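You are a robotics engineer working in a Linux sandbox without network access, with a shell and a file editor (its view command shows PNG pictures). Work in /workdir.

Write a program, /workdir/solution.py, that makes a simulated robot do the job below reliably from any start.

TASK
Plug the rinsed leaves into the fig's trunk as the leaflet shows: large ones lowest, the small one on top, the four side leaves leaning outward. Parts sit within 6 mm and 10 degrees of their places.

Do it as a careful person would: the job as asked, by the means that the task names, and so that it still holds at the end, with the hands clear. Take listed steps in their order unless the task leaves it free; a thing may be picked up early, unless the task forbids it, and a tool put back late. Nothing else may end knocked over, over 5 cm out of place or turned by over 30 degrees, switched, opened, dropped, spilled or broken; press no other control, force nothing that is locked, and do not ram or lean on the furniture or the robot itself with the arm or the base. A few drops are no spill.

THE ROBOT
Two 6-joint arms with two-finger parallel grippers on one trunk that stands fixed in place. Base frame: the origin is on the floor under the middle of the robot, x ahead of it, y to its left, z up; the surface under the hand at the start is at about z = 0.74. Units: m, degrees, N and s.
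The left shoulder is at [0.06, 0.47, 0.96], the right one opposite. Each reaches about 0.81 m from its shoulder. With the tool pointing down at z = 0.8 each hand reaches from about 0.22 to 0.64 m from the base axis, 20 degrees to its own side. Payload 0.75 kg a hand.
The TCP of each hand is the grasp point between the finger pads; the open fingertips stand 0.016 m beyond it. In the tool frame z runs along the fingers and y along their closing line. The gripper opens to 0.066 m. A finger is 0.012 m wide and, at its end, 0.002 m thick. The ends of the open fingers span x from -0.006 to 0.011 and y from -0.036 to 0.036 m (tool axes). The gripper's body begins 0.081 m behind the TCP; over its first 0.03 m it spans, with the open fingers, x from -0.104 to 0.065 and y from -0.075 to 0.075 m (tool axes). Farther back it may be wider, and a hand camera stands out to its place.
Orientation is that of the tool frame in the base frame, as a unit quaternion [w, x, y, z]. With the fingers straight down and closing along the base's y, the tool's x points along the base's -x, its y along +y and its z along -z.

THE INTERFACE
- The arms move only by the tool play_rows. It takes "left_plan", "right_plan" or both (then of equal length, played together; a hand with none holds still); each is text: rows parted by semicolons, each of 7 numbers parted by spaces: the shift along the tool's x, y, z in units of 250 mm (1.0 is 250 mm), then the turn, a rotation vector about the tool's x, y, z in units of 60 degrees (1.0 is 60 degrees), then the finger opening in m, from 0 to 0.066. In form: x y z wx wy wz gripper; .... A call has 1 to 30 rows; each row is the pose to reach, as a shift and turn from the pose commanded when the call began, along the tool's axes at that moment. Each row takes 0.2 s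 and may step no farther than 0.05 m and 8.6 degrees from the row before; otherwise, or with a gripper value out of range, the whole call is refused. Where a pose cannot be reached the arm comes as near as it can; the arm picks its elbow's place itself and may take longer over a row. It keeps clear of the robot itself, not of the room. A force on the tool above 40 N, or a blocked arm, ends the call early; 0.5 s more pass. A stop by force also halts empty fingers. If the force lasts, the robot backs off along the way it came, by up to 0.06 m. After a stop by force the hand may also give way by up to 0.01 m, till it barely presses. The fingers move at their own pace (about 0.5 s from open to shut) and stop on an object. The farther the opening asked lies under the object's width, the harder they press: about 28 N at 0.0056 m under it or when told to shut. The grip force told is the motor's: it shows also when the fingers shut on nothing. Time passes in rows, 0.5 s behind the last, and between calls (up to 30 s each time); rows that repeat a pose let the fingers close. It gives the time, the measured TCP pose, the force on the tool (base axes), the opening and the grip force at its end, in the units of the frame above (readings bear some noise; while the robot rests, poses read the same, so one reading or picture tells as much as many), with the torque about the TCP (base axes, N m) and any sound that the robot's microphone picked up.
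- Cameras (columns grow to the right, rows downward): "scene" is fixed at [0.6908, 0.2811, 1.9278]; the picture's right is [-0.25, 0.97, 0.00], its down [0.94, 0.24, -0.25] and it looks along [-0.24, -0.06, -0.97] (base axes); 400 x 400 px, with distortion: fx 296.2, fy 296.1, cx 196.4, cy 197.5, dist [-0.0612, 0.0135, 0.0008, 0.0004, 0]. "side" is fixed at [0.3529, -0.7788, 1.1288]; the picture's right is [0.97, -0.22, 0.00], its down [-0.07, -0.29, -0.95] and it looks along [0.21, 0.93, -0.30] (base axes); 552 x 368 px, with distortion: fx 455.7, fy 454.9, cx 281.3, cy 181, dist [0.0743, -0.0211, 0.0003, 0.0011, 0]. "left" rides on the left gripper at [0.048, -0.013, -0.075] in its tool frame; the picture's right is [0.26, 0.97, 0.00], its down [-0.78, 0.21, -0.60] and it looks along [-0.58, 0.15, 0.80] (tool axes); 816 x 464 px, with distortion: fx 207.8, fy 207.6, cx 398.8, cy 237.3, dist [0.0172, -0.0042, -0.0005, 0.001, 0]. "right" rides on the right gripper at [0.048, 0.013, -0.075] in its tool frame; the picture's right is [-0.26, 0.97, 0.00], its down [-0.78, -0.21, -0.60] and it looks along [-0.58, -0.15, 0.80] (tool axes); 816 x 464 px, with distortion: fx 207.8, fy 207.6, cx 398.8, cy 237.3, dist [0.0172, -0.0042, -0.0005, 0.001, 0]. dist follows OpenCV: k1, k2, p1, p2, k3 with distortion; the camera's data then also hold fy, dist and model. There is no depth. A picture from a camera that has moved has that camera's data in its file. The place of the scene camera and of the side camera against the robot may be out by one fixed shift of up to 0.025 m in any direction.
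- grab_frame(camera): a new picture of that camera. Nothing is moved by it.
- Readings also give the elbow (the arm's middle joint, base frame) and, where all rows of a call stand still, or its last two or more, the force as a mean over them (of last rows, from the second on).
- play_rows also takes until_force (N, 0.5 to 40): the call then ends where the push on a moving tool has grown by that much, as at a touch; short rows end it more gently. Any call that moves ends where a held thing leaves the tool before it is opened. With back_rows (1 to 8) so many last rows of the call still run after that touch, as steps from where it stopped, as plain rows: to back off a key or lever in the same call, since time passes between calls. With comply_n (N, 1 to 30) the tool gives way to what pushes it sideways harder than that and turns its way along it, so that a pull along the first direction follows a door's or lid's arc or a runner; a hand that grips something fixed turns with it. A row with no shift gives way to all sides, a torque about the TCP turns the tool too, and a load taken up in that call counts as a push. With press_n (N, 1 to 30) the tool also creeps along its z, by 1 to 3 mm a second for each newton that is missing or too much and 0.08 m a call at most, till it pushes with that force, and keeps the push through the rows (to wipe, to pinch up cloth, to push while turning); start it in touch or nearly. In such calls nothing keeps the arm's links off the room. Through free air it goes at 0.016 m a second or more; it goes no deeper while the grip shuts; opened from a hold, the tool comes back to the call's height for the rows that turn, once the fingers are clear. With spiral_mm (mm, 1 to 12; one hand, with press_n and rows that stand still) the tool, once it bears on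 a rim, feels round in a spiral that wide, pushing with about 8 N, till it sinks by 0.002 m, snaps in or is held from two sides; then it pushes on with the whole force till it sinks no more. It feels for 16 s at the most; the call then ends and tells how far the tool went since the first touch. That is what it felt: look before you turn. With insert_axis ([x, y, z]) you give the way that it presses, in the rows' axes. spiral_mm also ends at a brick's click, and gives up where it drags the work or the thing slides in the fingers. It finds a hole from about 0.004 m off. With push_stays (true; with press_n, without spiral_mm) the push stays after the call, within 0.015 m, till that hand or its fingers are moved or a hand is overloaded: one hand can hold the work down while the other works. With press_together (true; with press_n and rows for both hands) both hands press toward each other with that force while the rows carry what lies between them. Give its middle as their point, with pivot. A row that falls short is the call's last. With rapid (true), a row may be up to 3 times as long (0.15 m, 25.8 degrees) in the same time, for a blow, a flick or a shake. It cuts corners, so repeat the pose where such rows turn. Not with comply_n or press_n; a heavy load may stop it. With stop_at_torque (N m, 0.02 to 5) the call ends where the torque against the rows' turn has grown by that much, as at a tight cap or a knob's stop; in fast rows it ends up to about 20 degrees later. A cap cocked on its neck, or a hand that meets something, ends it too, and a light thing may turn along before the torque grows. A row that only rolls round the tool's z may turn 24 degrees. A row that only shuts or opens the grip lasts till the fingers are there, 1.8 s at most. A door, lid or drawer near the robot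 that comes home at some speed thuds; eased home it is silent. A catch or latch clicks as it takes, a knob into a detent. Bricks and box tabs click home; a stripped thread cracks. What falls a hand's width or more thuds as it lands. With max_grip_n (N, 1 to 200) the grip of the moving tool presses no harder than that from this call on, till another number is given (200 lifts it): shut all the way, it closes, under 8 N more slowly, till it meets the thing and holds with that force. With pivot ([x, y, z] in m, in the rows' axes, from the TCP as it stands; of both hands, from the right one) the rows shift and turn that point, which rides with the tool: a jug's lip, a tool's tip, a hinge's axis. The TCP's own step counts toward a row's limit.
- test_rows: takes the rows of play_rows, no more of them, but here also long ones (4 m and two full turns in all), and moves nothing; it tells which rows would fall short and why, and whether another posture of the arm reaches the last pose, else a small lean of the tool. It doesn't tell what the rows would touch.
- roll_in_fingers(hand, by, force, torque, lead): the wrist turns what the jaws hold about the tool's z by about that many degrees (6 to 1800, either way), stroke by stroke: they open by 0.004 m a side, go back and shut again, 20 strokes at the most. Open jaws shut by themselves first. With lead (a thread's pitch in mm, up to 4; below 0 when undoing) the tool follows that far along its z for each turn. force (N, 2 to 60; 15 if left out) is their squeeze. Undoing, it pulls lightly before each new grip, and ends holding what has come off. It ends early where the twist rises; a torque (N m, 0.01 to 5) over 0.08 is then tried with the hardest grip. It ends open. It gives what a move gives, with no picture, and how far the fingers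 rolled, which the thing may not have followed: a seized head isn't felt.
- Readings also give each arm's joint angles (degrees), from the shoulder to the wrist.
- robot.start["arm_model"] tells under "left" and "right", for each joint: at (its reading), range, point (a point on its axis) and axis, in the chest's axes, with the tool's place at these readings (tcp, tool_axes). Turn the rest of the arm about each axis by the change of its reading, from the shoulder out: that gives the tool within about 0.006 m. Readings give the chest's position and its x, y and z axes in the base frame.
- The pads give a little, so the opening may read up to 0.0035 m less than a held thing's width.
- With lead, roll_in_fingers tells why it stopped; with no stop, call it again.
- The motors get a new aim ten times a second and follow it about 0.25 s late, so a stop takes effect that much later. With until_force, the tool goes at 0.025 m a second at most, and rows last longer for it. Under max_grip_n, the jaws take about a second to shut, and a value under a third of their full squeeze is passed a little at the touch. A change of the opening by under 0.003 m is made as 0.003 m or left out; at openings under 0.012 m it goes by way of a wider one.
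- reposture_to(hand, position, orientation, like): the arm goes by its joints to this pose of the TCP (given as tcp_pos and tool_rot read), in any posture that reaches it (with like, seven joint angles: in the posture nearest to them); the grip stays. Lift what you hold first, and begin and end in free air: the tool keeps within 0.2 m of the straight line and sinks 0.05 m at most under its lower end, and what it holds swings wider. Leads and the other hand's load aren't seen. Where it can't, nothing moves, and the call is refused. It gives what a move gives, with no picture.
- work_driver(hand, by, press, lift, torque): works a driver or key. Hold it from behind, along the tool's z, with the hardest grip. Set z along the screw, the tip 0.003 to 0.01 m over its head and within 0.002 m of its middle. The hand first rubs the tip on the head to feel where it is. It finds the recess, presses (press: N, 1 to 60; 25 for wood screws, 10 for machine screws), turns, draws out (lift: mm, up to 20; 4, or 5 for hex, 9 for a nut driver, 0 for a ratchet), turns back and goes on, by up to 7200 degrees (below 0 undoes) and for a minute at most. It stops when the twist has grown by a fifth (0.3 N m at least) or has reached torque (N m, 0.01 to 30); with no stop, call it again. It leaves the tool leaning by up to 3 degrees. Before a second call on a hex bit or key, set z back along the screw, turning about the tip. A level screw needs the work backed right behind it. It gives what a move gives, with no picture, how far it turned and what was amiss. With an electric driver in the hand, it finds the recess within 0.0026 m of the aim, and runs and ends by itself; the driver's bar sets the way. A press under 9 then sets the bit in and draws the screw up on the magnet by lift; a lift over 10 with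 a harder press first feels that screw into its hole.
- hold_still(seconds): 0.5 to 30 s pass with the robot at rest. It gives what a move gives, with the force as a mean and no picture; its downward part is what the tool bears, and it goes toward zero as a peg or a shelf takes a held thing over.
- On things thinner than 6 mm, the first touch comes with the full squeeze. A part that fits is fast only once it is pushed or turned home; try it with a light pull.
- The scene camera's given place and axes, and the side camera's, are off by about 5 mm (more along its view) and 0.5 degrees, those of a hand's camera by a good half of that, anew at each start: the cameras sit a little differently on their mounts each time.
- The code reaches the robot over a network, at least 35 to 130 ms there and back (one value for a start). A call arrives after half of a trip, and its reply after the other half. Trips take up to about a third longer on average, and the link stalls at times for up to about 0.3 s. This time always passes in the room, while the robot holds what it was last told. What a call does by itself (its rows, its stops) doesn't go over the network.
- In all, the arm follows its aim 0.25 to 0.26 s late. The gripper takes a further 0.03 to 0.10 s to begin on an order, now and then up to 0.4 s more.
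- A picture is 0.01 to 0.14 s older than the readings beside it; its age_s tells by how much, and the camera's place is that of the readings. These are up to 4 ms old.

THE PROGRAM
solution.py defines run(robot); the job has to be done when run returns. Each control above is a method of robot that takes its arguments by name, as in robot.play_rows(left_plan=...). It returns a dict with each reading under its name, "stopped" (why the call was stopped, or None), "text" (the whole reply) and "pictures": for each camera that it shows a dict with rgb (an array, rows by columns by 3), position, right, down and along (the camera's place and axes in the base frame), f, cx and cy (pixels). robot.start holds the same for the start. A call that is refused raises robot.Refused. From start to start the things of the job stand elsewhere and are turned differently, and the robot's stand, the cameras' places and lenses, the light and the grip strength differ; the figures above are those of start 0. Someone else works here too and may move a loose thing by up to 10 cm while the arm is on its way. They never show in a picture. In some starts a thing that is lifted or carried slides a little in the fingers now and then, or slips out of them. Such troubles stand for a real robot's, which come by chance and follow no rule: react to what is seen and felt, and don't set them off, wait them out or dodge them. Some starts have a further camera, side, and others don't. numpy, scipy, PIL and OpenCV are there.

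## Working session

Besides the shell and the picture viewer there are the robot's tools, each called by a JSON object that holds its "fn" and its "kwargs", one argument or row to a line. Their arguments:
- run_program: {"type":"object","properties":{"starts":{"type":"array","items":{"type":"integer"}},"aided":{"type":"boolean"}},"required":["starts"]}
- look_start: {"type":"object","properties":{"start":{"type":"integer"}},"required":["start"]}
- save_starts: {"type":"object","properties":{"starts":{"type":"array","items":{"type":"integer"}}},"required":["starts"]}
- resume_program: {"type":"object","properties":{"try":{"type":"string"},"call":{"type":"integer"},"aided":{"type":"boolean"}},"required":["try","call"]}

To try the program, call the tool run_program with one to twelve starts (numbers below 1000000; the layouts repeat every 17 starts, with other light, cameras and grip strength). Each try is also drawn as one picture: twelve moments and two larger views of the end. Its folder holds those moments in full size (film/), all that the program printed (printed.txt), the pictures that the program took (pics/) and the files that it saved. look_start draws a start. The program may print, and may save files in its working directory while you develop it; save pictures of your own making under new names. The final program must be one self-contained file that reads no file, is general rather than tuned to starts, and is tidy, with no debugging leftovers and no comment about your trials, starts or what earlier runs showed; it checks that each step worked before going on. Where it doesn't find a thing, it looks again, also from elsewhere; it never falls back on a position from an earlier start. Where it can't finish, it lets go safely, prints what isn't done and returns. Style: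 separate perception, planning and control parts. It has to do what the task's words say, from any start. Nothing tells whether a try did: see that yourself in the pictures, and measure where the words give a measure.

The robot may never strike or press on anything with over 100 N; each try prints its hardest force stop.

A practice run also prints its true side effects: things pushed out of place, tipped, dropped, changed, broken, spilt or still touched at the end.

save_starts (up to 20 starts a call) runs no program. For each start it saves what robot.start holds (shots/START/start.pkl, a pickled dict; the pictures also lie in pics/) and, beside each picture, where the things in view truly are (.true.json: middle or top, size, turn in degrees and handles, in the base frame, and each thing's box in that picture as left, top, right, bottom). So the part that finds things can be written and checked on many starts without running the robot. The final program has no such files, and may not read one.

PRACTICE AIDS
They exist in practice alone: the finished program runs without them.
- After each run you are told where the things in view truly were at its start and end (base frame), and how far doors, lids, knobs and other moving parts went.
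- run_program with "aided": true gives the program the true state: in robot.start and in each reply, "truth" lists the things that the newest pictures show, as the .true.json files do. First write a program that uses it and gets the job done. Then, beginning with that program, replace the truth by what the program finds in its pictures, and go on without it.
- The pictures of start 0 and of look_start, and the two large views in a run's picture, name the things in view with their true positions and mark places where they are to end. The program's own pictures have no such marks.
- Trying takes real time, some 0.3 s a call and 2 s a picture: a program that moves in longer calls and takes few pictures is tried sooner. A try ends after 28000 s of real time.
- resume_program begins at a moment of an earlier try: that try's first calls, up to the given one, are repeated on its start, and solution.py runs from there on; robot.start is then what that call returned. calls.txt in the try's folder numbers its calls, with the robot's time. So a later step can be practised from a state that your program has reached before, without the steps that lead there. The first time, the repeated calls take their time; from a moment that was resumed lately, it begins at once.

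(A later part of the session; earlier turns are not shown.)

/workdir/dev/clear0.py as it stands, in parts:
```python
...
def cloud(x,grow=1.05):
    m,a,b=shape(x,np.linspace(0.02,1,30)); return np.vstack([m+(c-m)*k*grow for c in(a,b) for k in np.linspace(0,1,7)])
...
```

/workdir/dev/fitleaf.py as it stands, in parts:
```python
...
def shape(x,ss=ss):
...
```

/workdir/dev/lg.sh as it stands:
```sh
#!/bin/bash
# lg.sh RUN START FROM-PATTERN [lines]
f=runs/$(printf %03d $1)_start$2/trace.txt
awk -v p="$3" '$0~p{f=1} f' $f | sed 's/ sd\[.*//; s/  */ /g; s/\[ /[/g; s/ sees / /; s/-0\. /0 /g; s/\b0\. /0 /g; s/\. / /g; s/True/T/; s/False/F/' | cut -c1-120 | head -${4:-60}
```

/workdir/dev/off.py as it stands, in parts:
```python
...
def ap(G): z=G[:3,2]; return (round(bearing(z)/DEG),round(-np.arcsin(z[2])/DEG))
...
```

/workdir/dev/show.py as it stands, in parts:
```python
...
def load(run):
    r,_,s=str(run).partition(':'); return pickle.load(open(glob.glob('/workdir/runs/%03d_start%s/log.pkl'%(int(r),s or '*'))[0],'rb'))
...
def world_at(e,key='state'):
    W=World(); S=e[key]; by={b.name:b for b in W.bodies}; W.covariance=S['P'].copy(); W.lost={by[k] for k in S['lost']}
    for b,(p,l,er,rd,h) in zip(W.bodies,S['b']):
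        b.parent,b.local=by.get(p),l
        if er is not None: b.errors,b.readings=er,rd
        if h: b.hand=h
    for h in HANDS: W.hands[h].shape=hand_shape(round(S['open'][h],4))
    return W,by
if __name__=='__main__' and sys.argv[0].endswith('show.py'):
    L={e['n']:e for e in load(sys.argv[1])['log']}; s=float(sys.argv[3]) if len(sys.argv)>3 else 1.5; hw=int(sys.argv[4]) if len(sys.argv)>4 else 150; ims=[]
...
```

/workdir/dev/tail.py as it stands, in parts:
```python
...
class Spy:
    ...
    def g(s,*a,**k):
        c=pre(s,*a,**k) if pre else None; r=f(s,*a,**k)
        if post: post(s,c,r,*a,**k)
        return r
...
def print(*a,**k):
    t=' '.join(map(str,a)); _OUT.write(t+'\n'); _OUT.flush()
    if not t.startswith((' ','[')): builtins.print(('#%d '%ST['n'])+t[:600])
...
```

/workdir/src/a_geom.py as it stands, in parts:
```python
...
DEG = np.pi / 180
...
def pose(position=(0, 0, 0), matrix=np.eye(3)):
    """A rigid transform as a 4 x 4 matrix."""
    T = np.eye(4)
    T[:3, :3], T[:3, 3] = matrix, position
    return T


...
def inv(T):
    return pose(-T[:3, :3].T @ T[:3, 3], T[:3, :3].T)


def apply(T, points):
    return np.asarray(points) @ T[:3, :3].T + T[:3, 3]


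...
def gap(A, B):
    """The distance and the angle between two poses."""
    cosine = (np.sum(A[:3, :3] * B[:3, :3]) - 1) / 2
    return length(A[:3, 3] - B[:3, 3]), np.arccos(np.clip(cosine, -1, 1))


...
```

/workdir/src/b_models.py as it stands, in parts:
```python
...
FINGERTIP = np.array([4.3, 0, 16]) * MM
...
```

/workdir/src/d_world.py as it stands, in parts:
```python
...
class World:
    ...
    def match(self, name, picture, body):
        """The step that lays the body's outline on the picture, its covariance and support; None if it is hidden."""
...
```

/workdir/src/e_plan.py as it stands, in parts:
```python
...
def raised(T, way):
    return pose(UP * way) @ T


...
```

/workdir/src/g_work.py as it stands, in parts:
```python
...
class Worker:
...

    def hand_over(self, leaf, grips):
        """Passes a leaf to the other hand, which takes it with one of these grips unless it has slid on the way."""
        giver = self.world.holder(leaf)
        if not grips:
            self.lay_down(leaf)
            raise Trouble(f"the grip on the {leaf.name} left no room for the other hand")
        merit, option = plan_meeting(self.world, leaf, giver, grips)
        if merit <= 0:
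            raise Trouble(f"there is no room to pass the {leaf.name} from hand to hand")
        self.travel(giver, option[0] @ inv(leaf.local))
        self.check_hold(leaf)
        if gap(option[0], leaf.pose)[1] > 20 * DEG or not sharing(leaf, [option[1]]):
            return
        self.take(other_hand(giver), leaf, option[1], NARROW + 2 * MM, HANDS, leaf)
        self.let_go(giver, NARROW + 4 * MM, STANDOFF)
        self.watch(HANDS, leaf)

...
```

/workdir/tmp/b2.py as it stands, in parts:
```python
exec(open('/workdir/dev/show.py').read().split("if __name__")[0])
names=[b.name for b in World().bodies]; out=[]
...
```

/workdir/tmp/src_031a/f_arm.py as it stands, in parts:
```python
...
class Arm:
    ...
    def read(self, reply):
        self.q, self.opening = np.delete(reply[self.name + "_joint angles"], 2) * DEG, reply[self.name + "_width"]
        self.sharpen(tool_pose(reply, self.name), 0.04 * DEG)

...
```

{"fn": "run_program", "kwargs": {
  "starts": [60,61,62,63,64,65,66,67]
}}

```text
start 60: the program ran to its end; ended at 951 s after 441 calls; force stops 0; side effects: none; picture: runs/031_start60/film.png
truly, at the start (base frame, m): potted fig trunk middle [0.604, -0.066, 0.829], turned -108.0 degrees; medium fig leaf middle [0.517, 0.358, 0.8], turned 31.0 degrees; small fig leaf middle [0.551, 0.256, 0.801], turned 31.0 degrees; large fig leaf middle [0.643, 0.188, 0.795], turned 31.0 degrees; large fig leaf middle [0.588, -0.317, 0.795], turned 36.0 degrees; medium fig leaf middle [0.632, -0.414, 0.8], turned 36.0 degrees; drying block middle [0.571, -0.393, 0.751], turned -54.0 degrees; drying block middle [0.539, 0.248, 0.751], turned -59.0 degrees
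truly, at the end (base frame, m): potted fig trunk middle [0.503, -0.093, 0.829], turned 142.0 degrees; medium fig leaf middle [0.517, 0.358, 0.8], turned 31.0 degrees; small fig leaf middle [0.577, 0.055, 0.755], turned 120.0 degrees; large fig leaf middle [0.643, 0.187, 0.795], turned 31.0 degrees; large fig leaf middle [0.588, -0.317, 0.795], turned 36.0 degrees; medium fig leaf middle [0.632, -0.414, 0.8], turned 36.0 degrees; drying block middle [0.538, 0.249, 0.751], turned -59.0 degrees
#17 DROP small leaf of the long block [0.52 0.22 0.86]
#41 DROP small leaf of the long block [0.33 0.08 0.92]
#87 DROP small leaf of the long block [ 0.35 -0.01  0.91]
#96 DROP small leaf of the long block [ 0.33 -0.06  0.86]
#108 DROP small leaf of the long block [0.28 0.14 1.04]
#124 DROP small leaf of the long block [0.29 0.21 1.03]
#148 DROP small leaf of the long block [ 0.43 -0.02  1.29]
#148 drops 7
#148 undone ['large leaf of the long block', 'large leaf of the short block', 'medium leaf of the long block', 'medium leaf of the short block', 'small leaf of the long block'] back False [99. 69.] END calls 441 pics 148 t 951.1 real 1169 cpu 378

start 61: the program ran to its end; ended at 706 s after 324 calls; force stops 0; side effects: none; picture: runs/031_start61/film.png
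truly, at the start (base frame, m): potted fig trunk middle [0.602, -0.083, 0.829], turned -124.0 degrees; medium fig leaf middle [0.493, 0.327, 0.8], turned -14.0 degrees; small fig leaf middle [0.446, 0.23, 0.801], turned -14.0 degrees; large fig leaf middle [0.464, 0.118, 0.795], turned -14.0 degrees; large fig leaf middle [0.538, -0.266, 0.795], turned 7.0 degrees; medium fig leaf middle [0.53, -0.373, 0.8], turned 7.0 degrees; drying block middle [0.486, -0.325, 0.751], turned -83.0 degrees
truly, at the end (base frame, m): potted fig trunk middle [0.477, -0.031, 0.829], turned -125.0 degrees; medium fig leaf middle [0.586, 0.134, 0.769], turned -152.0 degrees; small fig leaf middle [0.445, 0.23, 0.801], turned -14.0 degrees; large fig leaf middle [0.462, 0.119, 0.796], turned -14.0 degrees; large fig leaf middle [0.538, -0.266, 0.795], turned 7.0 degrees; medium fig leaf middle [0.53, -0.373, 0.8], turned 7.0 degrees; drying block middle [0.431, 0.234, 0.751], turned -104.0 degrees; drying block middle [0.486, -0.325, 0.751], turned -83.0 degrees
#17 DROP medium leaf of the long block [0.51 0.35 0.89]
#57 DROP medium leaf of the long block [0.31 0.05 1.1 ]
#67 DROP late
#112 GAVE UP after drop 3
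#112 drops 3
#112 undone ['large leaf of the long block', 'large leaf of the short block', 'medium leaf of the long block', 'medium leaf of the short block', 'small leaf of the long block'] back False [137.   1.] END calls 324 pics 112 t 705.8 real 717 cpu 145

start 62: the program ran to its end; ended at 419 s after 202 calls; force stops 0; side effects: none; picture: runs/031_start62/film.png
truly, at the start (base frame, m): potted fig trunk middle [0.583, -0.018, 0.829], turned -104.0 degrees; medium fig leaf middle [0.486, 0.242, 0.8], turned -27.0 degrees; small fig leaf middle [0.418, 0.159, 0.801], turned -27.0 degrees; large fig leaf middle [0.411, 0.045, 0.795], turned -27.0 degrees; large fig leaf middle [0.499, -0.191, 0.795], turned -11.0 degrees; medium fig leaf middle [0.458, -0.29, 0.8], turned -11.0 degrees; drying block middle [0.405, 0.165, 0.751], turned -117.0 degrees; drying block middle [0.432, -0.231, 0.751], turned -101.0 degrees
truly, at the end (base frame, m): potted fig trunk middle [0.547, 0.042, 0.829], turned -155.0 degrees; medium fig leaf middle [0.486, 0.242, 0.8], turned -27.0 degrees; small fig leaf middle [0.418, 0.159, 0.801], turned -27.0 degrees; large fig leaf middle [0.701, 0.044, 0.788], turned 96.0 degrees; large fig leaf middle [0.499, -0.191, 0.795], turned -11.0 degrees; medium fig leaf middle [0.458, -0.29, 0.8], turned -11.0 degrees; drying block middle [0.406, 0.165, 0.751], turned -117.0 degrees; drying block middle [0.432, -0.231, 0.751], turned -101.0 degrees
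#16 DROP large leaf of the long block [ 0.29 -0.06  0.89]
#38 DROP late
#41 Trying again: the large leaf of the long block lies out of reach
#44 Trying again: the large leaf of the long block lies out of reach
#47 Trying again: the large leaf of the long block lies out of reach
#50 Trying again: the large leaf of the long block lies out of reach
#53 Trying again: the large leaf of the long block lies out of reach
#56 Trying again: the large leaf of the long block lies out of reach
#59 Trying again: the large leaf of the long block lies out of reach
#62 Trying again: the large leaf of the long block lies out of reach
#65 Trying again: the large leaf of the long block lies out of reach
#65 GAVE UP after drop 2
#65 drops 2
#65 undone ['large leaf of the long block', 'large leaf of the short block', 'medium leaf of the long block', 'medium leaf of the short block', 'small leaf of the long block'] back False [73. 50.] END calls 202 pics 65 t 419.3 real 449 cpu 105

start 63: the program ran to its end; ended at 635 s after 367 calls; force stops 0; side effects: fig small is still touched; picture: runs/031_start63/film.png
truly, at the start (base frame, m): potted fig trunk middle [0.628, -0.093, 0.829], turned -60.0 degrees; medium fig leaf middle [0.518, 0.262, 0.8], turned -6.0 degrees; small fig leaf middle [0.483, 0.16, 0.801], turned -6.0 degrees; large fig leaf middle [0.515, 0.051, 0.795], turned -6.0 degrees; large fig leaf middle [0.48, -0.252, 0.795], turned -33.0 degrees; medium fig leaf middle [0.405, -0.328, 0.8], turned -33.0 degrees; drying block middle [0.469, 0.162, 0.751], turned -96.0 degrees; drying block middle [0.403, -0.264, 0.751], turned -123.0 degrees
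truly, at the end (base frame, m): potted fig trunk middle [0.511, -0.063, 0.829], turned -34.0 degrees; medium fig leaf middle [0.519, 0.262, 0.8], turned -7.0 degrees; small fig leaf middle [0.349, 0.068, 1.071], turned 13.0 degrees; large fig leaf middle [0.515, 0.051, 0.795], turned -7.0 degrees; large fig leaf middle [0.48, -0.252, 0.795], turned -33.0 degrees; medium fig leaf middle [0.405, -0.328, 0.8], turned -33.0 degrees; drying block middle [0.403, -0.264, 0.751], turned -123.0 degrees; drying block middle [0.469, 0.162, 0.751], turned -97.0 degrees
R); a.grip(0); raise Dropped()
    ~~~~~~~~^^^^^^^^^^^^^^^^^^^^^^^^^^^^^^^^^^^^^^^^^^^^^^^^^^^^^^^^^^^^^^^^^^^
  File "solution.py", line 1890, in g
    c=pre(s,*a,**k) if pre else None; r=f(s,*a,**k)
                                        ~^^^^^^^^^^
  File "solution.py", line 1496, in travel
    return arm.follow(path, 30 * MM, opening)
           ~~~~~~~~~~^^^^^^^^^^^^^^^^^^^^^^^^
  File "solution.py", line 1958, in follow
    print('DROP',r[0].name,np.round(apply(r[0].pose,r[0].shape.cloud.mean(0)),2)); s.grip(AJAR); s.grip(AJAR); s.grip(0); raise Dropped()
                                                                                                                          ^^^^^^^^^^^^^^^
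<run_path>.trial.<locals>.Dropped

During handling of the above exception, another exception occurred:

Traceback (most recent call last):
  File "solution.py", line 1944, in run
    try: (globals().get('trial') or Worker.work)(w); w.leave()
         ~~~~~~~~~~~~~~~~~~~~~~~~~~~~~~~~~~~~~~~^^^
  File "solution.py", line 1970, in trial
    drops+=1; fails=0; w.setbacks=0; S['cnt']=rg.integers(0,3); w.recover()
                                                                ~~~~~~~~~^^
  File "solution.py", line 1890, in g
    c=pre(s,*a,**k) if pre else None; r=f(s,*a,**k)
                                        ~^^^^^^^^^^
  File "solution.py", line 1560, in recover
    self.withdraw(name)
    ~~~~~~~~~~~~~^^^^^^
  File "solution.py", line 1890, in g
    c=pre(s,*a,**k) if pre else None; r=f(s,*a,**k)
                                        ~^^^^^^^^^^
  File "solution.py", line 1554, in withdraw
    self.rest(name)
    ~~~~~~~~~^^^^^^
  File "solution.py", line 1890, in g
    c=pre(s,*a,**k) if pre else None; r=f(s,*a,**k)
                                        ~^^^^^^^^^^
  File "solution.py", line 1509, in rest
    arm.follow(path, 30 * MM)
    ~~~~~~~~~~^^^^^^^^^^^^^^^
  File "solution.py", line 1958, in follow
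    print('DROP',r[0].name,np.round(apply(r[0].pose,r[0].shape.cloud.mean(0)),2)); s.grip(AJAR); s.grip(AJAR); s.grip(0); raise Dropped()
                                                                                                                          ^^^^^^^^^^^^^^^
<run_path>.trial.<locals>.Dropped
#130 undone ['large leaf of the long block', 'large leaf of the short block', 'medium leaf of the long block', 'medium leaf of the short block', 'small leaf of the long block'] back False [124.  26.] END calls 367 pics 130 t 634.8 real 665 cpu 102

start 64: the program ran to its end; ended at 638 s after 338 calls; force stops 0; side effects: none; picture: runs/031_start64/film.png
truly, at the start (base frame, m): potted fig trunk middle [0.642, -0.076, 0.829], turned -97.0 degrees; medium fig leaf middle [0.512, 0.307, 0.8], turned -7.0 degrees; small fig leaf middle [0.475, 0.206, 0.801], turned -7.0 degrees; large fig leaf middle [0.505, 0.096, 0.795], turned -7.0 degrees; large fig leaf middle [0.587, -0.256, 0.795], turned 10.0 degrees; medium fig leaf middle [0.584, -0.363, 0.8], turned 10.0 degrees; drying block middle [0.461, 0.208, 0.751], turned -97.0 degrees
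truly, at the end (base frame, m): potted fig trunk middle [0.512, -0.039, 0.829], turned -30.0 degrees; medium fig leaf middle [0.511, 0.307, 0.8], turned -7.0 degrees; small fig leaf middle [0.626, 0.014, 0.755], turned -161.0 degrees; large fig leaf middle [0.505, 0.098, 0.796], turned -8.0 degrees; large fig leaf middle [0.587, -0.256, 0.795], turned 10.0 degrees; medium fig leaf middle [0.584, -0.363, 0.8], turned 10.0 degrees; drying block middle [0.461, 0.208, 0.751], turned -97.0 degrees; drying block middle [0.538, -0.318, 0.751], turned -80.0 degrees
#33 DROP small leaf of the long block [ 0.42 -0.07  1.03]
#57 DROP late
#92 DROP small leaf of the long block [ 0.46 -0.02  1.05]
#95 Trying again: the small leaf of the long block lies out of reach
#98 Trying again: the small leaf of the long block lies out of reach
#101 Trying again: the small leaf of the long block lies out of reach
#104 Trying again: the small leaf of the long block lies out of reach
#107 Trying again: the small leaf of the long block lies out of reach
#110 Trying again: the small leaf of the long block lies out of reach
#113 Trying again: the small leaf of the long block lies out of reach
#116 Trying again: the small leaf of the long block lies out of reach
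#119 Trying again: the small leaf of the long block lies out of reach
#119 GAVE UP after drop 3
#119 drops 3
#119 undone ['large leaf of the long block', 'large leaf of the short block', 'medium leaf of the long block', 'medium leaf of the short block', 'small leaf of the long block'] back False [137.  67.] END calls 338 pics 119 t 637.6 real 683 cpu 138

start 65: the program ran to its end; ended at 933 s after 401 calls; force stops 0; side effects: fig large a is still touched; picture: runs/031_start65/film.png
truly, at the start (base frame, m): potted fig trunk middle [0.613, -0.089, 0.829], turned -113.0 degrees; medium fig leaf middle [0.455, 0.26, 0.8], turned 25.0 degrees; small fig leaf middle [0.479, 0.155, 0.801], turned 25.0 degrees; large fig leaf middle [0.563, 0.078, 0.795], turned 25.0 degrees; large fig leaf middle [0.604, -0.287, 0.795], turned -25.0 degrees; medium fig leaf middle [0.541, -0.373, 0.8], turned -25.0 degrees; drying block middle [0.466, 0.149, 0.751], turned -65.0 degrees; drying block middle [0.529, -0.31, 0.751], turned -115.0 degrees
truly, at the end (base frame, m): potted fig trunk middle [0.489, -0.042, 0.829], turned -163.0 degrees; medium fig leaf middle [0.455, 0.262, 0.8], turned 25.0 degrees; small fig leaf middle [0.477, 0.158, 0.801], turned 25.0 degrees; large fig leaf middle [0.327, -0.203, 1.187], turned -153.0 degrees; large fig leaf middle [0.604, -0.287, 0.795], turned -25.0 degrees; medium fig leaf middle [0.541, -0.373, 0.8], turned -25.0 degrees; drying block middle [0.465, 0.151, 0.751], turned -65.0 degrees
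#16 DROP large leaf of the long block [0.52 0.13 0.93]
#54 DROP large leaf of the long block [0.53 0.03 1.16]
#55 DROP late
#56 DROP late
#57 DROP large leaf of the long block [0.38 0.2  1.11]
#107 DROP large leaf of the long block [ 0.31 -0.09  0.92]
#142 DROP late
#142 drops 7
#142 DROP large leaf of the long block [ 0.35 -0.22  1.2 ]
Traceback (most recent call last):
  File "solution.py", line 1944, in run
    try: (globals().get('trial') or Worker.work)(w); w.leave()
                                                     ~~~~~~~^^
  File "solution.py", line 1890, in g
    c=pre(s,*a,**k) if pre else None; r=f(s,*a,**k)
                                        ~^^^^^^^^^^
  File "solution.py", line 1844, in leave
    self.lay_down(leaf)
    ~~~~~~~~~~~~~^^^^^^
  File "solution.py", line 1890, in g
    c=pre(s,*a,**k) if pre else None; r=f(s,*a,**k)
                                        ~^^^^^^^^^^
  File "solution.py", line 1649, in lay_down
    self.travel(name, raised(T, STANDOFF))
    ~~~~~~~~~~~^^^^^^^^^^^^^^^^^^^^^^^^^^^
  File "solution.py", line 1890, in g
    c=pre(s,*a,**k) if pre else None; r=f(s,*a,**k)
                                        ~^^^^^^^^^^
  File "solution.py", line 1496, in travel
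    return arm.follow(path, 30 * MM, opening)
           ~~~~~~~~~~^^^^^^^^^^^^^^^^^^^^^^^^
  File "solution.py", line 1958, in follow
    print('DROP',r[0].name,np.round(apply(r[0].pose,r[0].shape.cloud.mean(0)),2)); s.grip(AJAR); s.grip(AJAR); s.grip(0); raise Dropped()
                                                                                                                          ^^^^^^^^^^^^^^^
<run_path>.trial.<locals>.Dropped
#142 undone ['large leaf of the long block', 'large leaf of the short block', 'medium leaf of the long block', 'medium leaf of the short block', 'small leaf of the long block'] back False [127.  50.] END calls 401 pics 142 t 933.0 real 1084 cpu 342

start 66: the program ran to its end; ended at 201 s after 102 calls; force stops 0; side effects: fig medium a is still touched; picture: runs/031_start66/film.png
truly, at the start (base frame, m): potted fig trunk middle [0.614, -0.071, 0.829], turned -116.0 degrees; medium fig leaf middle [0.447, 0.284, 0.8], turned 23.0 degrees; small fig leaf middle [0.466, 0.178, 0.801], turned 23.0 degrees; large fig leaf middle [0.547, 0.098, 0.795], turned 23.0 degrees; large fig leaf middle [0.585, -0.223, 0.795], turned -29.0 degrees; medium fig leaf middle [0.517, -0.305, 0.8], turned -29.0 degrees; drying block middle [0.453, 0.172, 0.751], turned -67.0 degrees; drying block middle [0.509, -0.241, 0.751], turned -119.0 degrees
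truly, at the end (base frame, m): potted fig trunk middle [0.528, -0.02, 0.829], turned -99.0 degrees; medium fig leaf middle [0.438, 0.024, 1.018], turned 143.0 degrees; small fig leaf middle [0.467, 0.177, 0.801], turned 23.0 degrees; large fig leaf middle [0.547, 0.097, 0.795], turned 23.0 degrees; large fig leaf middle [0.585, -0.223, 0.795], turned -29.0 degrees; medium fig leaf middle [0.517, -0.305, 0.8], turned -29.0 degrees; drying block middle [0.453, 0.172, 0.751], turned -67.0 degrees; drying block middle [0.509, -0.241, 0.751], turned -119.0 degrees; leaflet middle [0.859, 0.018, 0.873], turned -74.0 degrees
rial
    w.survey(); w.plant(leaf); w.setbacks=0; fails+=1
                ~~~~~~~^^^^^^
  File "solution.py", line 1890, in g
    c=pre(s,*a,**k) if pre else None; r=f(s,*a,**k)
                                        ~^^^^^^^^^^
  File "solution.py", line 1777, in plant
    cameras = self.line_up(leaf, seat)
  File "solution.py", line 1962, in line_up
    w.travel(leaf.hand, plugging_poses(W.pot.pose @ seat @ inv(leaf.local))[0]); a=w.arms[leaf.hand]; print('DROP late'); a.grip(AJAR); a.grip(AJAR); a.grip(0); raise Dropped()
                                                                                                                                                                 ^^^^^^^^^^^^^^^
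<run_path>.trial.<locals>.Dropped

During handling of the above exception, another exception occurred:

Traceback (most recent call last):
  File "solution.py", line 1944, in run
    try: (globals().get('trial') or Worker.work)(w); w.leave()
         ~~~~~~~~~~~~~~~~~~~~~~~~~~~~~~~~~~~~~~~^^^
  File "solution.py", line 1970, in trial
    drops+=1; fails=0; w.setbacks=0; S['cnt']=rg.integers(0,3); w.recover()
                                                                ~~~~~~~~~^^
  File "solution.py", line 1890, in g
    c=pre(s,*a,**k) if pre else None; r=f(s,*a,**k)
                                        ~^^^^^^^^^^
  File "solution.py", line 1560, in recover
    self.withdraw(name)
    ~~~~~~~~~~~~~^^^^^^
  File "solution.py", line 1890, in g
    c=pre(s,*a,**k) if pre else None; r=f(s,*a,**k)
                                        ~^^^^^^^^^^
  File "solution.py", line 1554, in withdraw
    self.rest(name)
    ~~~~~~~~~^^^^^^
  File "solution.py", line 1890, in g
    c=pre(s,*a,**k) if pre else None; r=f(s,*a,**k)
                                        ~^^^^^^^^^^
  File "solution.py", line 1509, in rest
    arm.follow(path, 30 * MM)
    ~~~~~~~~~~^^^^^^^^^^^^^^^
  File "solution.py", line 1958, in follow
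    print('DROP',r[0].name,np.round(apply(r[0].pose,r[0].shape.cloud.mean(0)),2)); s.grip(AJAR); s.grip(AJAR); s.grip(0); raise Dropped()
                                                                                                                          ^^^^^^^^^^^^^^^
<run_path>.trial.<locals>.Dropped
#29 undone ['large leaf of the long block', 'large leaf of the short block', 'medium leaf of the long block', 'medium leaf of the short block', 'small leaf of the long block'] back False [103.  17.] END calls 102 pics 29 t 201.4 real 240 cpu 44

start 67: the program ran to its end; ended at 655 s after 394 calls; force stops 0; side effects: fig large a is still touched; picture: runs/031_start67/film.png
truly, at the start (base frame, m): potted fig trunk middle [0.597, -0.082, 0.829], turned -116.0 degrees; medium fig leaf middle [0.489, 0.326, 0.8], turned -25.0 degrees; small fig leaf middle [0.423, 0.241, 0.801], turned -25.0 degrees; large fig leaf middle [0.419, 0.127, 0.795], turned -25.0 degrees; large fig leaf middle [0.543, -0.305, 0.795], turned 32.0 degrees; medium fig leaf middle [0.582, -0.405, 0.8], turned 32.0 degrees; drying block middle [0.41, 0.247, 0.751], turned -115.0 degrees
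truly, at the end (base frame, m): potted fig trunk middle [0.43, -0.056, 0.829], turned -119.0 degrees; medium fig leaf middle [0.489, 0.327, 0.8], turned -27.0 degrees; small fig leaf middle [0.421, 0.243, 0.801], turned -27.0 degrees; large fig leaf middle [0.311, 0.189, 1.098], turned 99.0 degrees; large fig leaf middle [0.543, -0.305, 0.795], turned 32.0 degrees; medium fig leaf middle [0.582, -0.405, 0.8], turned 32.0 degrees; drying block middle [0.408, 0.25, 0.751], turned -117.0 degrees
#17 DROP large leaf of the long block [0.41 0.1  0.88]
#59 DROP large leaf of the long block [0.47 0.08 0.95]
#69 DROP large leaf of the long block [0.47 0.08 0.84]
#79 DROP large leaf of the long block [0.44 0.08 0.85]
#89 DROP large leaf of the long block [0.45 0.12 0.83]
#126 DROP late
#127 DROP late
#127 drops 7
#127 DROP large leaf of the long block [0.31 0.23 1.09]
Traceback (most recent call last):
  File "solution.py", line 1944, in run
    try: (globals().get('trial') or Worker.work)(w); w.leave()
                                                     ~~~~~~~^^
  File "solution.py", line 1890, in g
    c=pre(s,*a,**k) if pre else None; r=f(s,*a,**k)
                                        ~^^^^^^^^^^
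  File "solution.py", line 1844, in leave
    self.lay_down(leaf)
    ~~~~~~~~~~~~~^^^^^^
  File "solution.py", line 1890, in g
    c=pre(s,*a,**k) if pre else None; r=f(s,*a,**k)
                                        ~^^^^^^^^^^
  File "solution.py", line 1649, in lay_down
    self.travel(name, raised(T, STANDOFF))
    ~~~~~~~~~~~^^^^^^^^^^^^^^^^^^^^^^^^^^^
  File "solution.py", line 1890, in g
    c=pre(s,*a,**k) if pre else None; r=f(s,*a,**k)
                                        ~^^^^^^^^^^
  File "solution.py", line 1496, in travel
    return arm.follow(path, 30 * MM, opening)
           ~~~~~~~~~~^^^^^^^^^^^^^^^^^^^^^^^^
  File "solution.py", line 1958, in follow
    print('DROP',r[0].name,np.round(apply(r[0].pose,r[0].shape.cloud.mean(0)),2)); s.grip(AJAR); s.grip(AJAR); s.grip(0); raise Dropped()
                                                                                                                          ^^^^^^^^^^^^^^^
<run_path>.trial.<locals>.Dropped
#127 undone ['large leaf of the long block', 'large leaf of the short block', 'medium leaf of the long block', 'medium leaf of the short block', 'small leaf of the long block'] back False [176.   2.] END calls 394 pics 127 t 654.9 real 691 cpu 107
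```

```bash
cd /workdir && python3 - <<'EOF'
import cv2,numpy as np
ims=[cv2.imread(f'runs/031_start{s}/film.png')[600:1000,120:520] for s in (61,62,64)]
cv2.imwrite('tmp/a.png',np.hstack([cv2.resize(i,None,fx=1.15,fy=1.15,interpolation=cv2.INTER_CUBIC) for i in ims]))
EOF
for s in 60 61 62 63 64 65 66 67; do echo "== $s: $(grep -o '^DROP\|\] drag\|\] pick_up\|\] search\|^Trying again.\{30\}\|\] lay_down\|\] hand_over' runs/031_start$s/trace.txt | sed 's/\] //; s/pick_up/p/; s/hand_over/h/; s/Trying again: the/T/' | uniq -c | awk '{$1=($1>1?$1"x":"")}1' | tr '\n' ',' | cut -c1-400)"; done; dev/lg.sh 31 61 'DROP late' 75 | grep -v 'rest \|withdraw\|block:\|s pot'
```

```text
== 60:  h, DROP, p,2x h, DROP, p,4x h, DROP, p, h, DROP, p, h, DROP, p, h, DROP, p, h, DROP,
== 61:  h, DROP, p,2x h, DROP, p, DROP, p, drag, p, drag, p, drag, p, drag, p, drag, p, drag, p, drag, p, drag, p, drag,
== 62:  h, DROP, p, h, DROP, p, T large leaf of the long b, p, T large leaf of the long b, p, T large leaf of the long b, p, T large leaf of the long b, p, T large leaf of the long b, p, T large leaf of the long b, p, T large leaf of the long b, p, T large leaf of the long b, p, T large leaf of the long b,
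== 63:  h, DROP, p, h, DROP, p,2x h, DROP, p,2x h, DROP, p, drag, p,2x h,2x DROP,
== 64: 2x h, DROP, p, h, DROP, p,2x h, DROP, p, T small leaf of the long b, p, T small leaf of the long b, p, T small leaf of the long b, p, T small leaf of the long b, p, T small leaf of the long b, p, T small leaf of the long b, p, T small leaf of the long b, p, T small leaf of the long b, p, T small leaf of the long b,
== 65:  h, DROP, p,2x h,4x DROP, p, drag, p, drag, p, drag, p, drag, p, drag, p, drag, p,2x h, DROP, p,2x h, DROP, lay_down, DROP,
== 66:  h, DROP, p,3x DROP,
== 67:  h, DROP, p, drag, p,2x h, DROP, p, h, DROP, p, h, DROP, p, h, DROP, p,2x h,2x DROP, lay_down, DROP,
DROP late
 grip l 0.026000000000000002 -> 0.0259
 grip l 0.026000000000000002 -> 0.0259
 grip l 0 -> 0.0
[c184 t319 r379 cpu58] recover 
 grip l 0.016 -> 0.0158
[c190 t329 r383 cpu58] survey 
[c191 t329 r384 cpu59] plant medium leaf of the long block
[c191 t329 r384 cpu59] pick_up medium leaf of the long block
[c191 t329 r384 cpu59] find_fallen medium leaf of the long block
 #69 s medium leaf: T n61 s0.83 m0 [-0.8 -0.5 1 1.6 1.2 3.4]
 [c192 t329 r389 cpu62] view left
 #70 l medium leaf: T n158 s0.92 m0 [-0.2 -0.1 0 0.5 -0.7 0.3]
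[c194 t337 r397 cpu65] drag medium leaf of the long block left
 [c194 t337 r397 cpu65] travel left
 #71 l medium leaf: T n195 s0.91 m0 [-0.4 1.6 -0.1 -0.2 0.4 0 ]
 glide l [0 0.4 2.5 0.2] F [1 -1 3.]
 #72 l medium leaf: T n198 s0.90 m0 [0 -0.2 -0.1 -0.1 -0.1 0 ]
 glide l [0.2 0.4 2 0.2] F [-8 4 3.]
 grip l 0 -> 0.0
 glide l [0.5 -0.5 0.6 0.4] F [-8 4 3.]
 glide l [1.5 2.8 -2.6 0.4] F [9 -4 -5.]
 glide l [-0.7 1.6 -4.8 0.7] F [0 0 -4.]
[c204 t363 r414 cpu66] survey 
[c205 t363 r416 cpu66] plant medium leaf of the long block
[c205 t363 r416 cpu66] pick_up medium leaf of the long block
[c205 t363 r416 cpu66] find_fallen medium leaf of the long block
 #74 s medium leaf: T n59 s0.92 m1 [-0.1 0.2 -2.1 1.7 -2.3 6.3]
 [c206 t363 r424 cpu70] view left
 #75 l medium leaf: T n168 s0.86 m0 [-0.2 -0.1 0 -0.2 0.2 -0.1]
[c208 t372 r439 cpu74] drag medium leaf of the long block left
 [c208 t372 r439 cpu74] travel left
 #76 l medium leaf: T n179 s0.93 m1 [2.1 1.9 -2.9 2.2 -1.2 0.8]
 glide l [-0.8 0.1 -0.9 0.4] F [-2 2 2.]
 #77 l medium leaf: T n158 s0.95 m0 [0 -0.6 0.2 -0.2 0.1 0 ]
 glide l [2.1 0.6 2.7 0.6] F [-7 4 2.]
 grip l 0 -> 0.0
 glide l [4.6 -1.1 7.6 1.1] F [-8 5 5.]
 glide l [-2 -5.5 -0.2 0.9] F [8 -5 -3.]
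 glide l [0.9 1.7 -4.4 0.5] F [0 1 -3.]
[c219 t406 r456 cpu75] survey 
[c220 t406 r457 cpu75] plant medium leaf of the long block
[c220 t406 r457 cpu75] pick_up medium leaf of the long block
[c220 t406 r457 cpu75] find_fallen medium leaf of the long block
 #79 s medium leaf: T n59 s0.87 m0 [-0.9 0.9 1.2 1.3 0.5 2.1]
 [c221 t406 r463 cpu79] view left
 #80 l medium leaf: T n144 s0.80 m0 [0.8 1.5 -0.4 0.4 -0.3 -0.6]
[c223 t414 r474 cpu83] drag medium leaf of the long block left
 [c223 t414 r474 cpu83] travel left
 #81 l medium leaf: T n176 s0.94 m15 [1.4 1.6 -4 9.1 -0.3 0.7]
 glide l [0.2 -1.3 0.9 0.3] F [-10 7 2.]
 #82 l medium leaf: T n191 s0.87 m1 [1 -2.3 -0.3 0.4 -0.7 0.5]
 glide l [-0.9 1.6 -6.6 0.4] F [6 -3 -0.]
 grip l 0 -> 0.0
 glide l [1.3 -0.5 2.6 0.6] F [-9 5 2.]
 glide l [-0.3 0.9 -3 0.3] F [11 -5 -4.]
```

View /workdir/tmp/a.png

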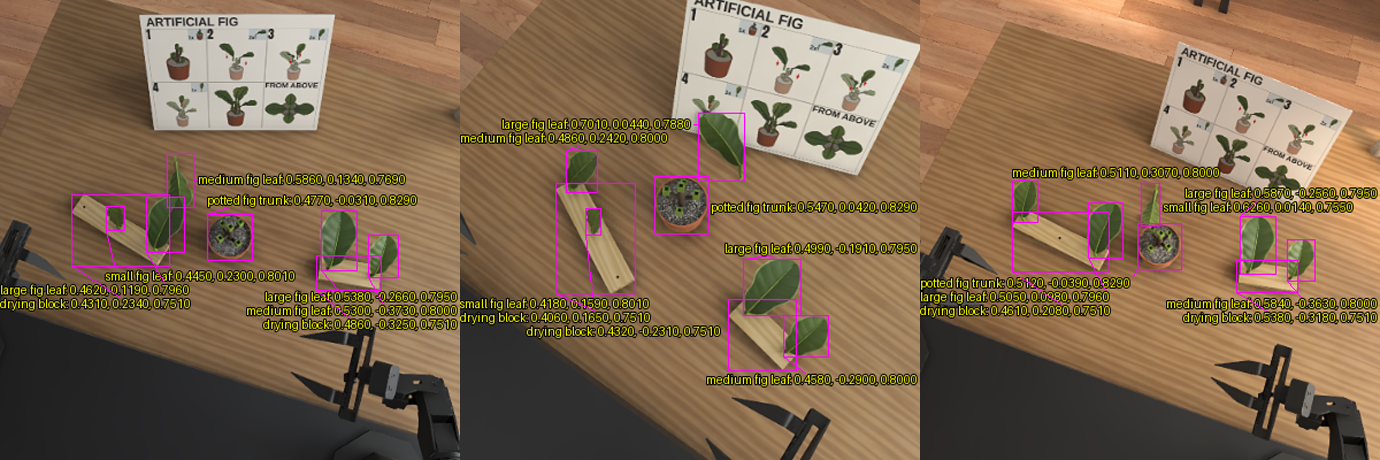

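```bash
cd /workdir && cat > tmp/d3.py <<'EOF'
exec(open('/workdir/dev/show.py').read().split("if __name__")[0])
import re
for f in sorted(glob.glob('runs/%03d_*/trace.txt'%int(sys.argv[1]))):
    L={e['n']:e for e in pickle.load(open(f.replace('trace.txt','log.pkl'),'rb'))['log']}; lines=open(f).read().split('\n')
    for i,l in enumerate(lines):
        if '] drag' in l:
            ns=[(j,int(m[1])) for j,x in enumerate(lines[i:i+40]) if (m:=re.match(r'   #(\d+) [lr] sees .*leaf.*True',x))]
            if len(ns)<3: continue
            (_,a),(_,b),(_,c)=ns[:3]; nm=L[a]['fits'][0][0]
            Wb,by=world_at(L[b],'after'); Wc,cy=world_at(L[c],'after'); A,B=by[nm],cy[nm]; mid=A.shape.cloud.mean(0); h=Wb.hands[L[b]['name']].pose
            gl=[x.split('[')[1].split(']')[0].split() for x in lines[i:i+14] if 'glide' in x]
            print(f[9:16],nm[:6],'up',A.pose[2,:3].round(1),'tip',(apply(inv(A.pose)@raised(h,-.01),FINGERTIP)*1e3).round(),'z %.0f'%((apply(h,FINGERTIP)[2]-.75)*1e3),'pitch',ap(h)[1],apply(A.pose,mid).round(3)[:2],'moved',((apply(B.pose,mid)-apply(A.pose,mid))*1e3).round(),round(gap(A.pose,B.pose)[1]/DEG),'dz',[g[2] for g in gl[2:4]])
EOF
python3 tmp/d3.py 31
```

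```text
start61 medium up [ 0.8  0.  -0.6] tip [77.  2. 74.] z 42 pitch 52 [0.67 0.08] moved [-29.   5.  -1.] 5 dz ['0.6', '-2.6']
start61 medium up [ 0.8  0.1 -0.6] tip [49.  2. 59.] z 28 pitch 62 [0.64 0.09] moved [-11.  22.   0.] 11 dz ['7.6', '-0.2']
start61 medium up [ 0.8  0.1 -0.6] tip [73.  4. 73.] z 40 pitch 69 [0.63 0.1 ] moved [-6. -1. -5.] 4 dz ['2.6', '-3.']
start61 medium up [ 0.8  0.1 -0.6] tip [38.  3. 46.] z 22 pitch 45 [0.62 0.1 ] moved [-41.  12.   2.] 24 dz ['12.', '9.8']
start61 medium up [ 0.8  0.1 -0.6] tip [26.  2. 32.] z 24 pitch 61 [0.57 0.11] moved [-3.  4.  1.] 3 dz ['8.7', '5.']
start61 medium up [ 0.8  0.  -0.6] tip [26.  2. 29.] z 26 pitch 51 [0.57 0.11] moved [-5.  2. -3.] 1 dz ['9.6', '6.9']
start61 medium up [ 0.8  0.1 -0.6] tip [39.  0. 52.] z 19 pitch 77 [0.57 0.12] moved [ 1. 11.  2.] 9 dz ['9.', '3.4']
start61 medium up [ 0.8  0.2 -0.6] tip [70.  2. 77.] z 32 pitch 61 [0.56 0.12] moved [-8.  2. -5.] 4 dz ['1.5', '-2.2']
start63 small  up [-0.9 -0.5  0.2] tip [-11. -13.  55.] z 36 pitch 74 [ 0.43 -0.02] moved [-5. -5.  1.] 41 dz ['11.2', '12.9']
start65 large  up [-0.5 -0.6  0.6] tip [40. -9. 82.] z 45 pitch 66 [0.28 0.  ] moved [ 1. -2.  0.] 1 dz ['9.1', '-0.6']
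start65 large  up [-0.5 -0.6  0.6] tip [ 11. -10.  63.] z 48 pitch 79 [ 0.28 -0.  ] moved [ 3. -6. -1.] 2 dz ['6.9', '-2.9']
start65 large  up [-0.5 -0.6  0.6] tip [ 28. -11.  75.] z 47 pitch 78 [ 0.28 -0.01] moved [-3. -5.  0.] 3 dz ['6.3', '-4.']
start65 large  up [-0.6 -0.6  0.6] tip [45. -9. 82.] z 41 pitch 73 [ 0.28 -0.01] moved [ 2. -5. -0.] 3 dz ['5.5', '-3.6']
start65 large  up [-0.5 -0.6  0.6] tip [33. -8. 77.] z 42 pitch 76 [ 0.28 -0.01] moved [ 1. -4. -1.] 2 dz ['6.2', '-3.1']
start65 large  up [-0.5 -0.6  0.6] tip [  9. -11.  54.] z 42 pitch 75 [ 0.28 -0.02] moved [ 54. -92.   7.] 24 dz ['7.1', '10.3']
start67 large  up [-0.5 -0.6  0.6] tip [ 36. -12.  76.] z 41 pitch 76 [0.33 0.16] moved [2. 2. 5.] 6 dz ['10.4', '-0.1']
```

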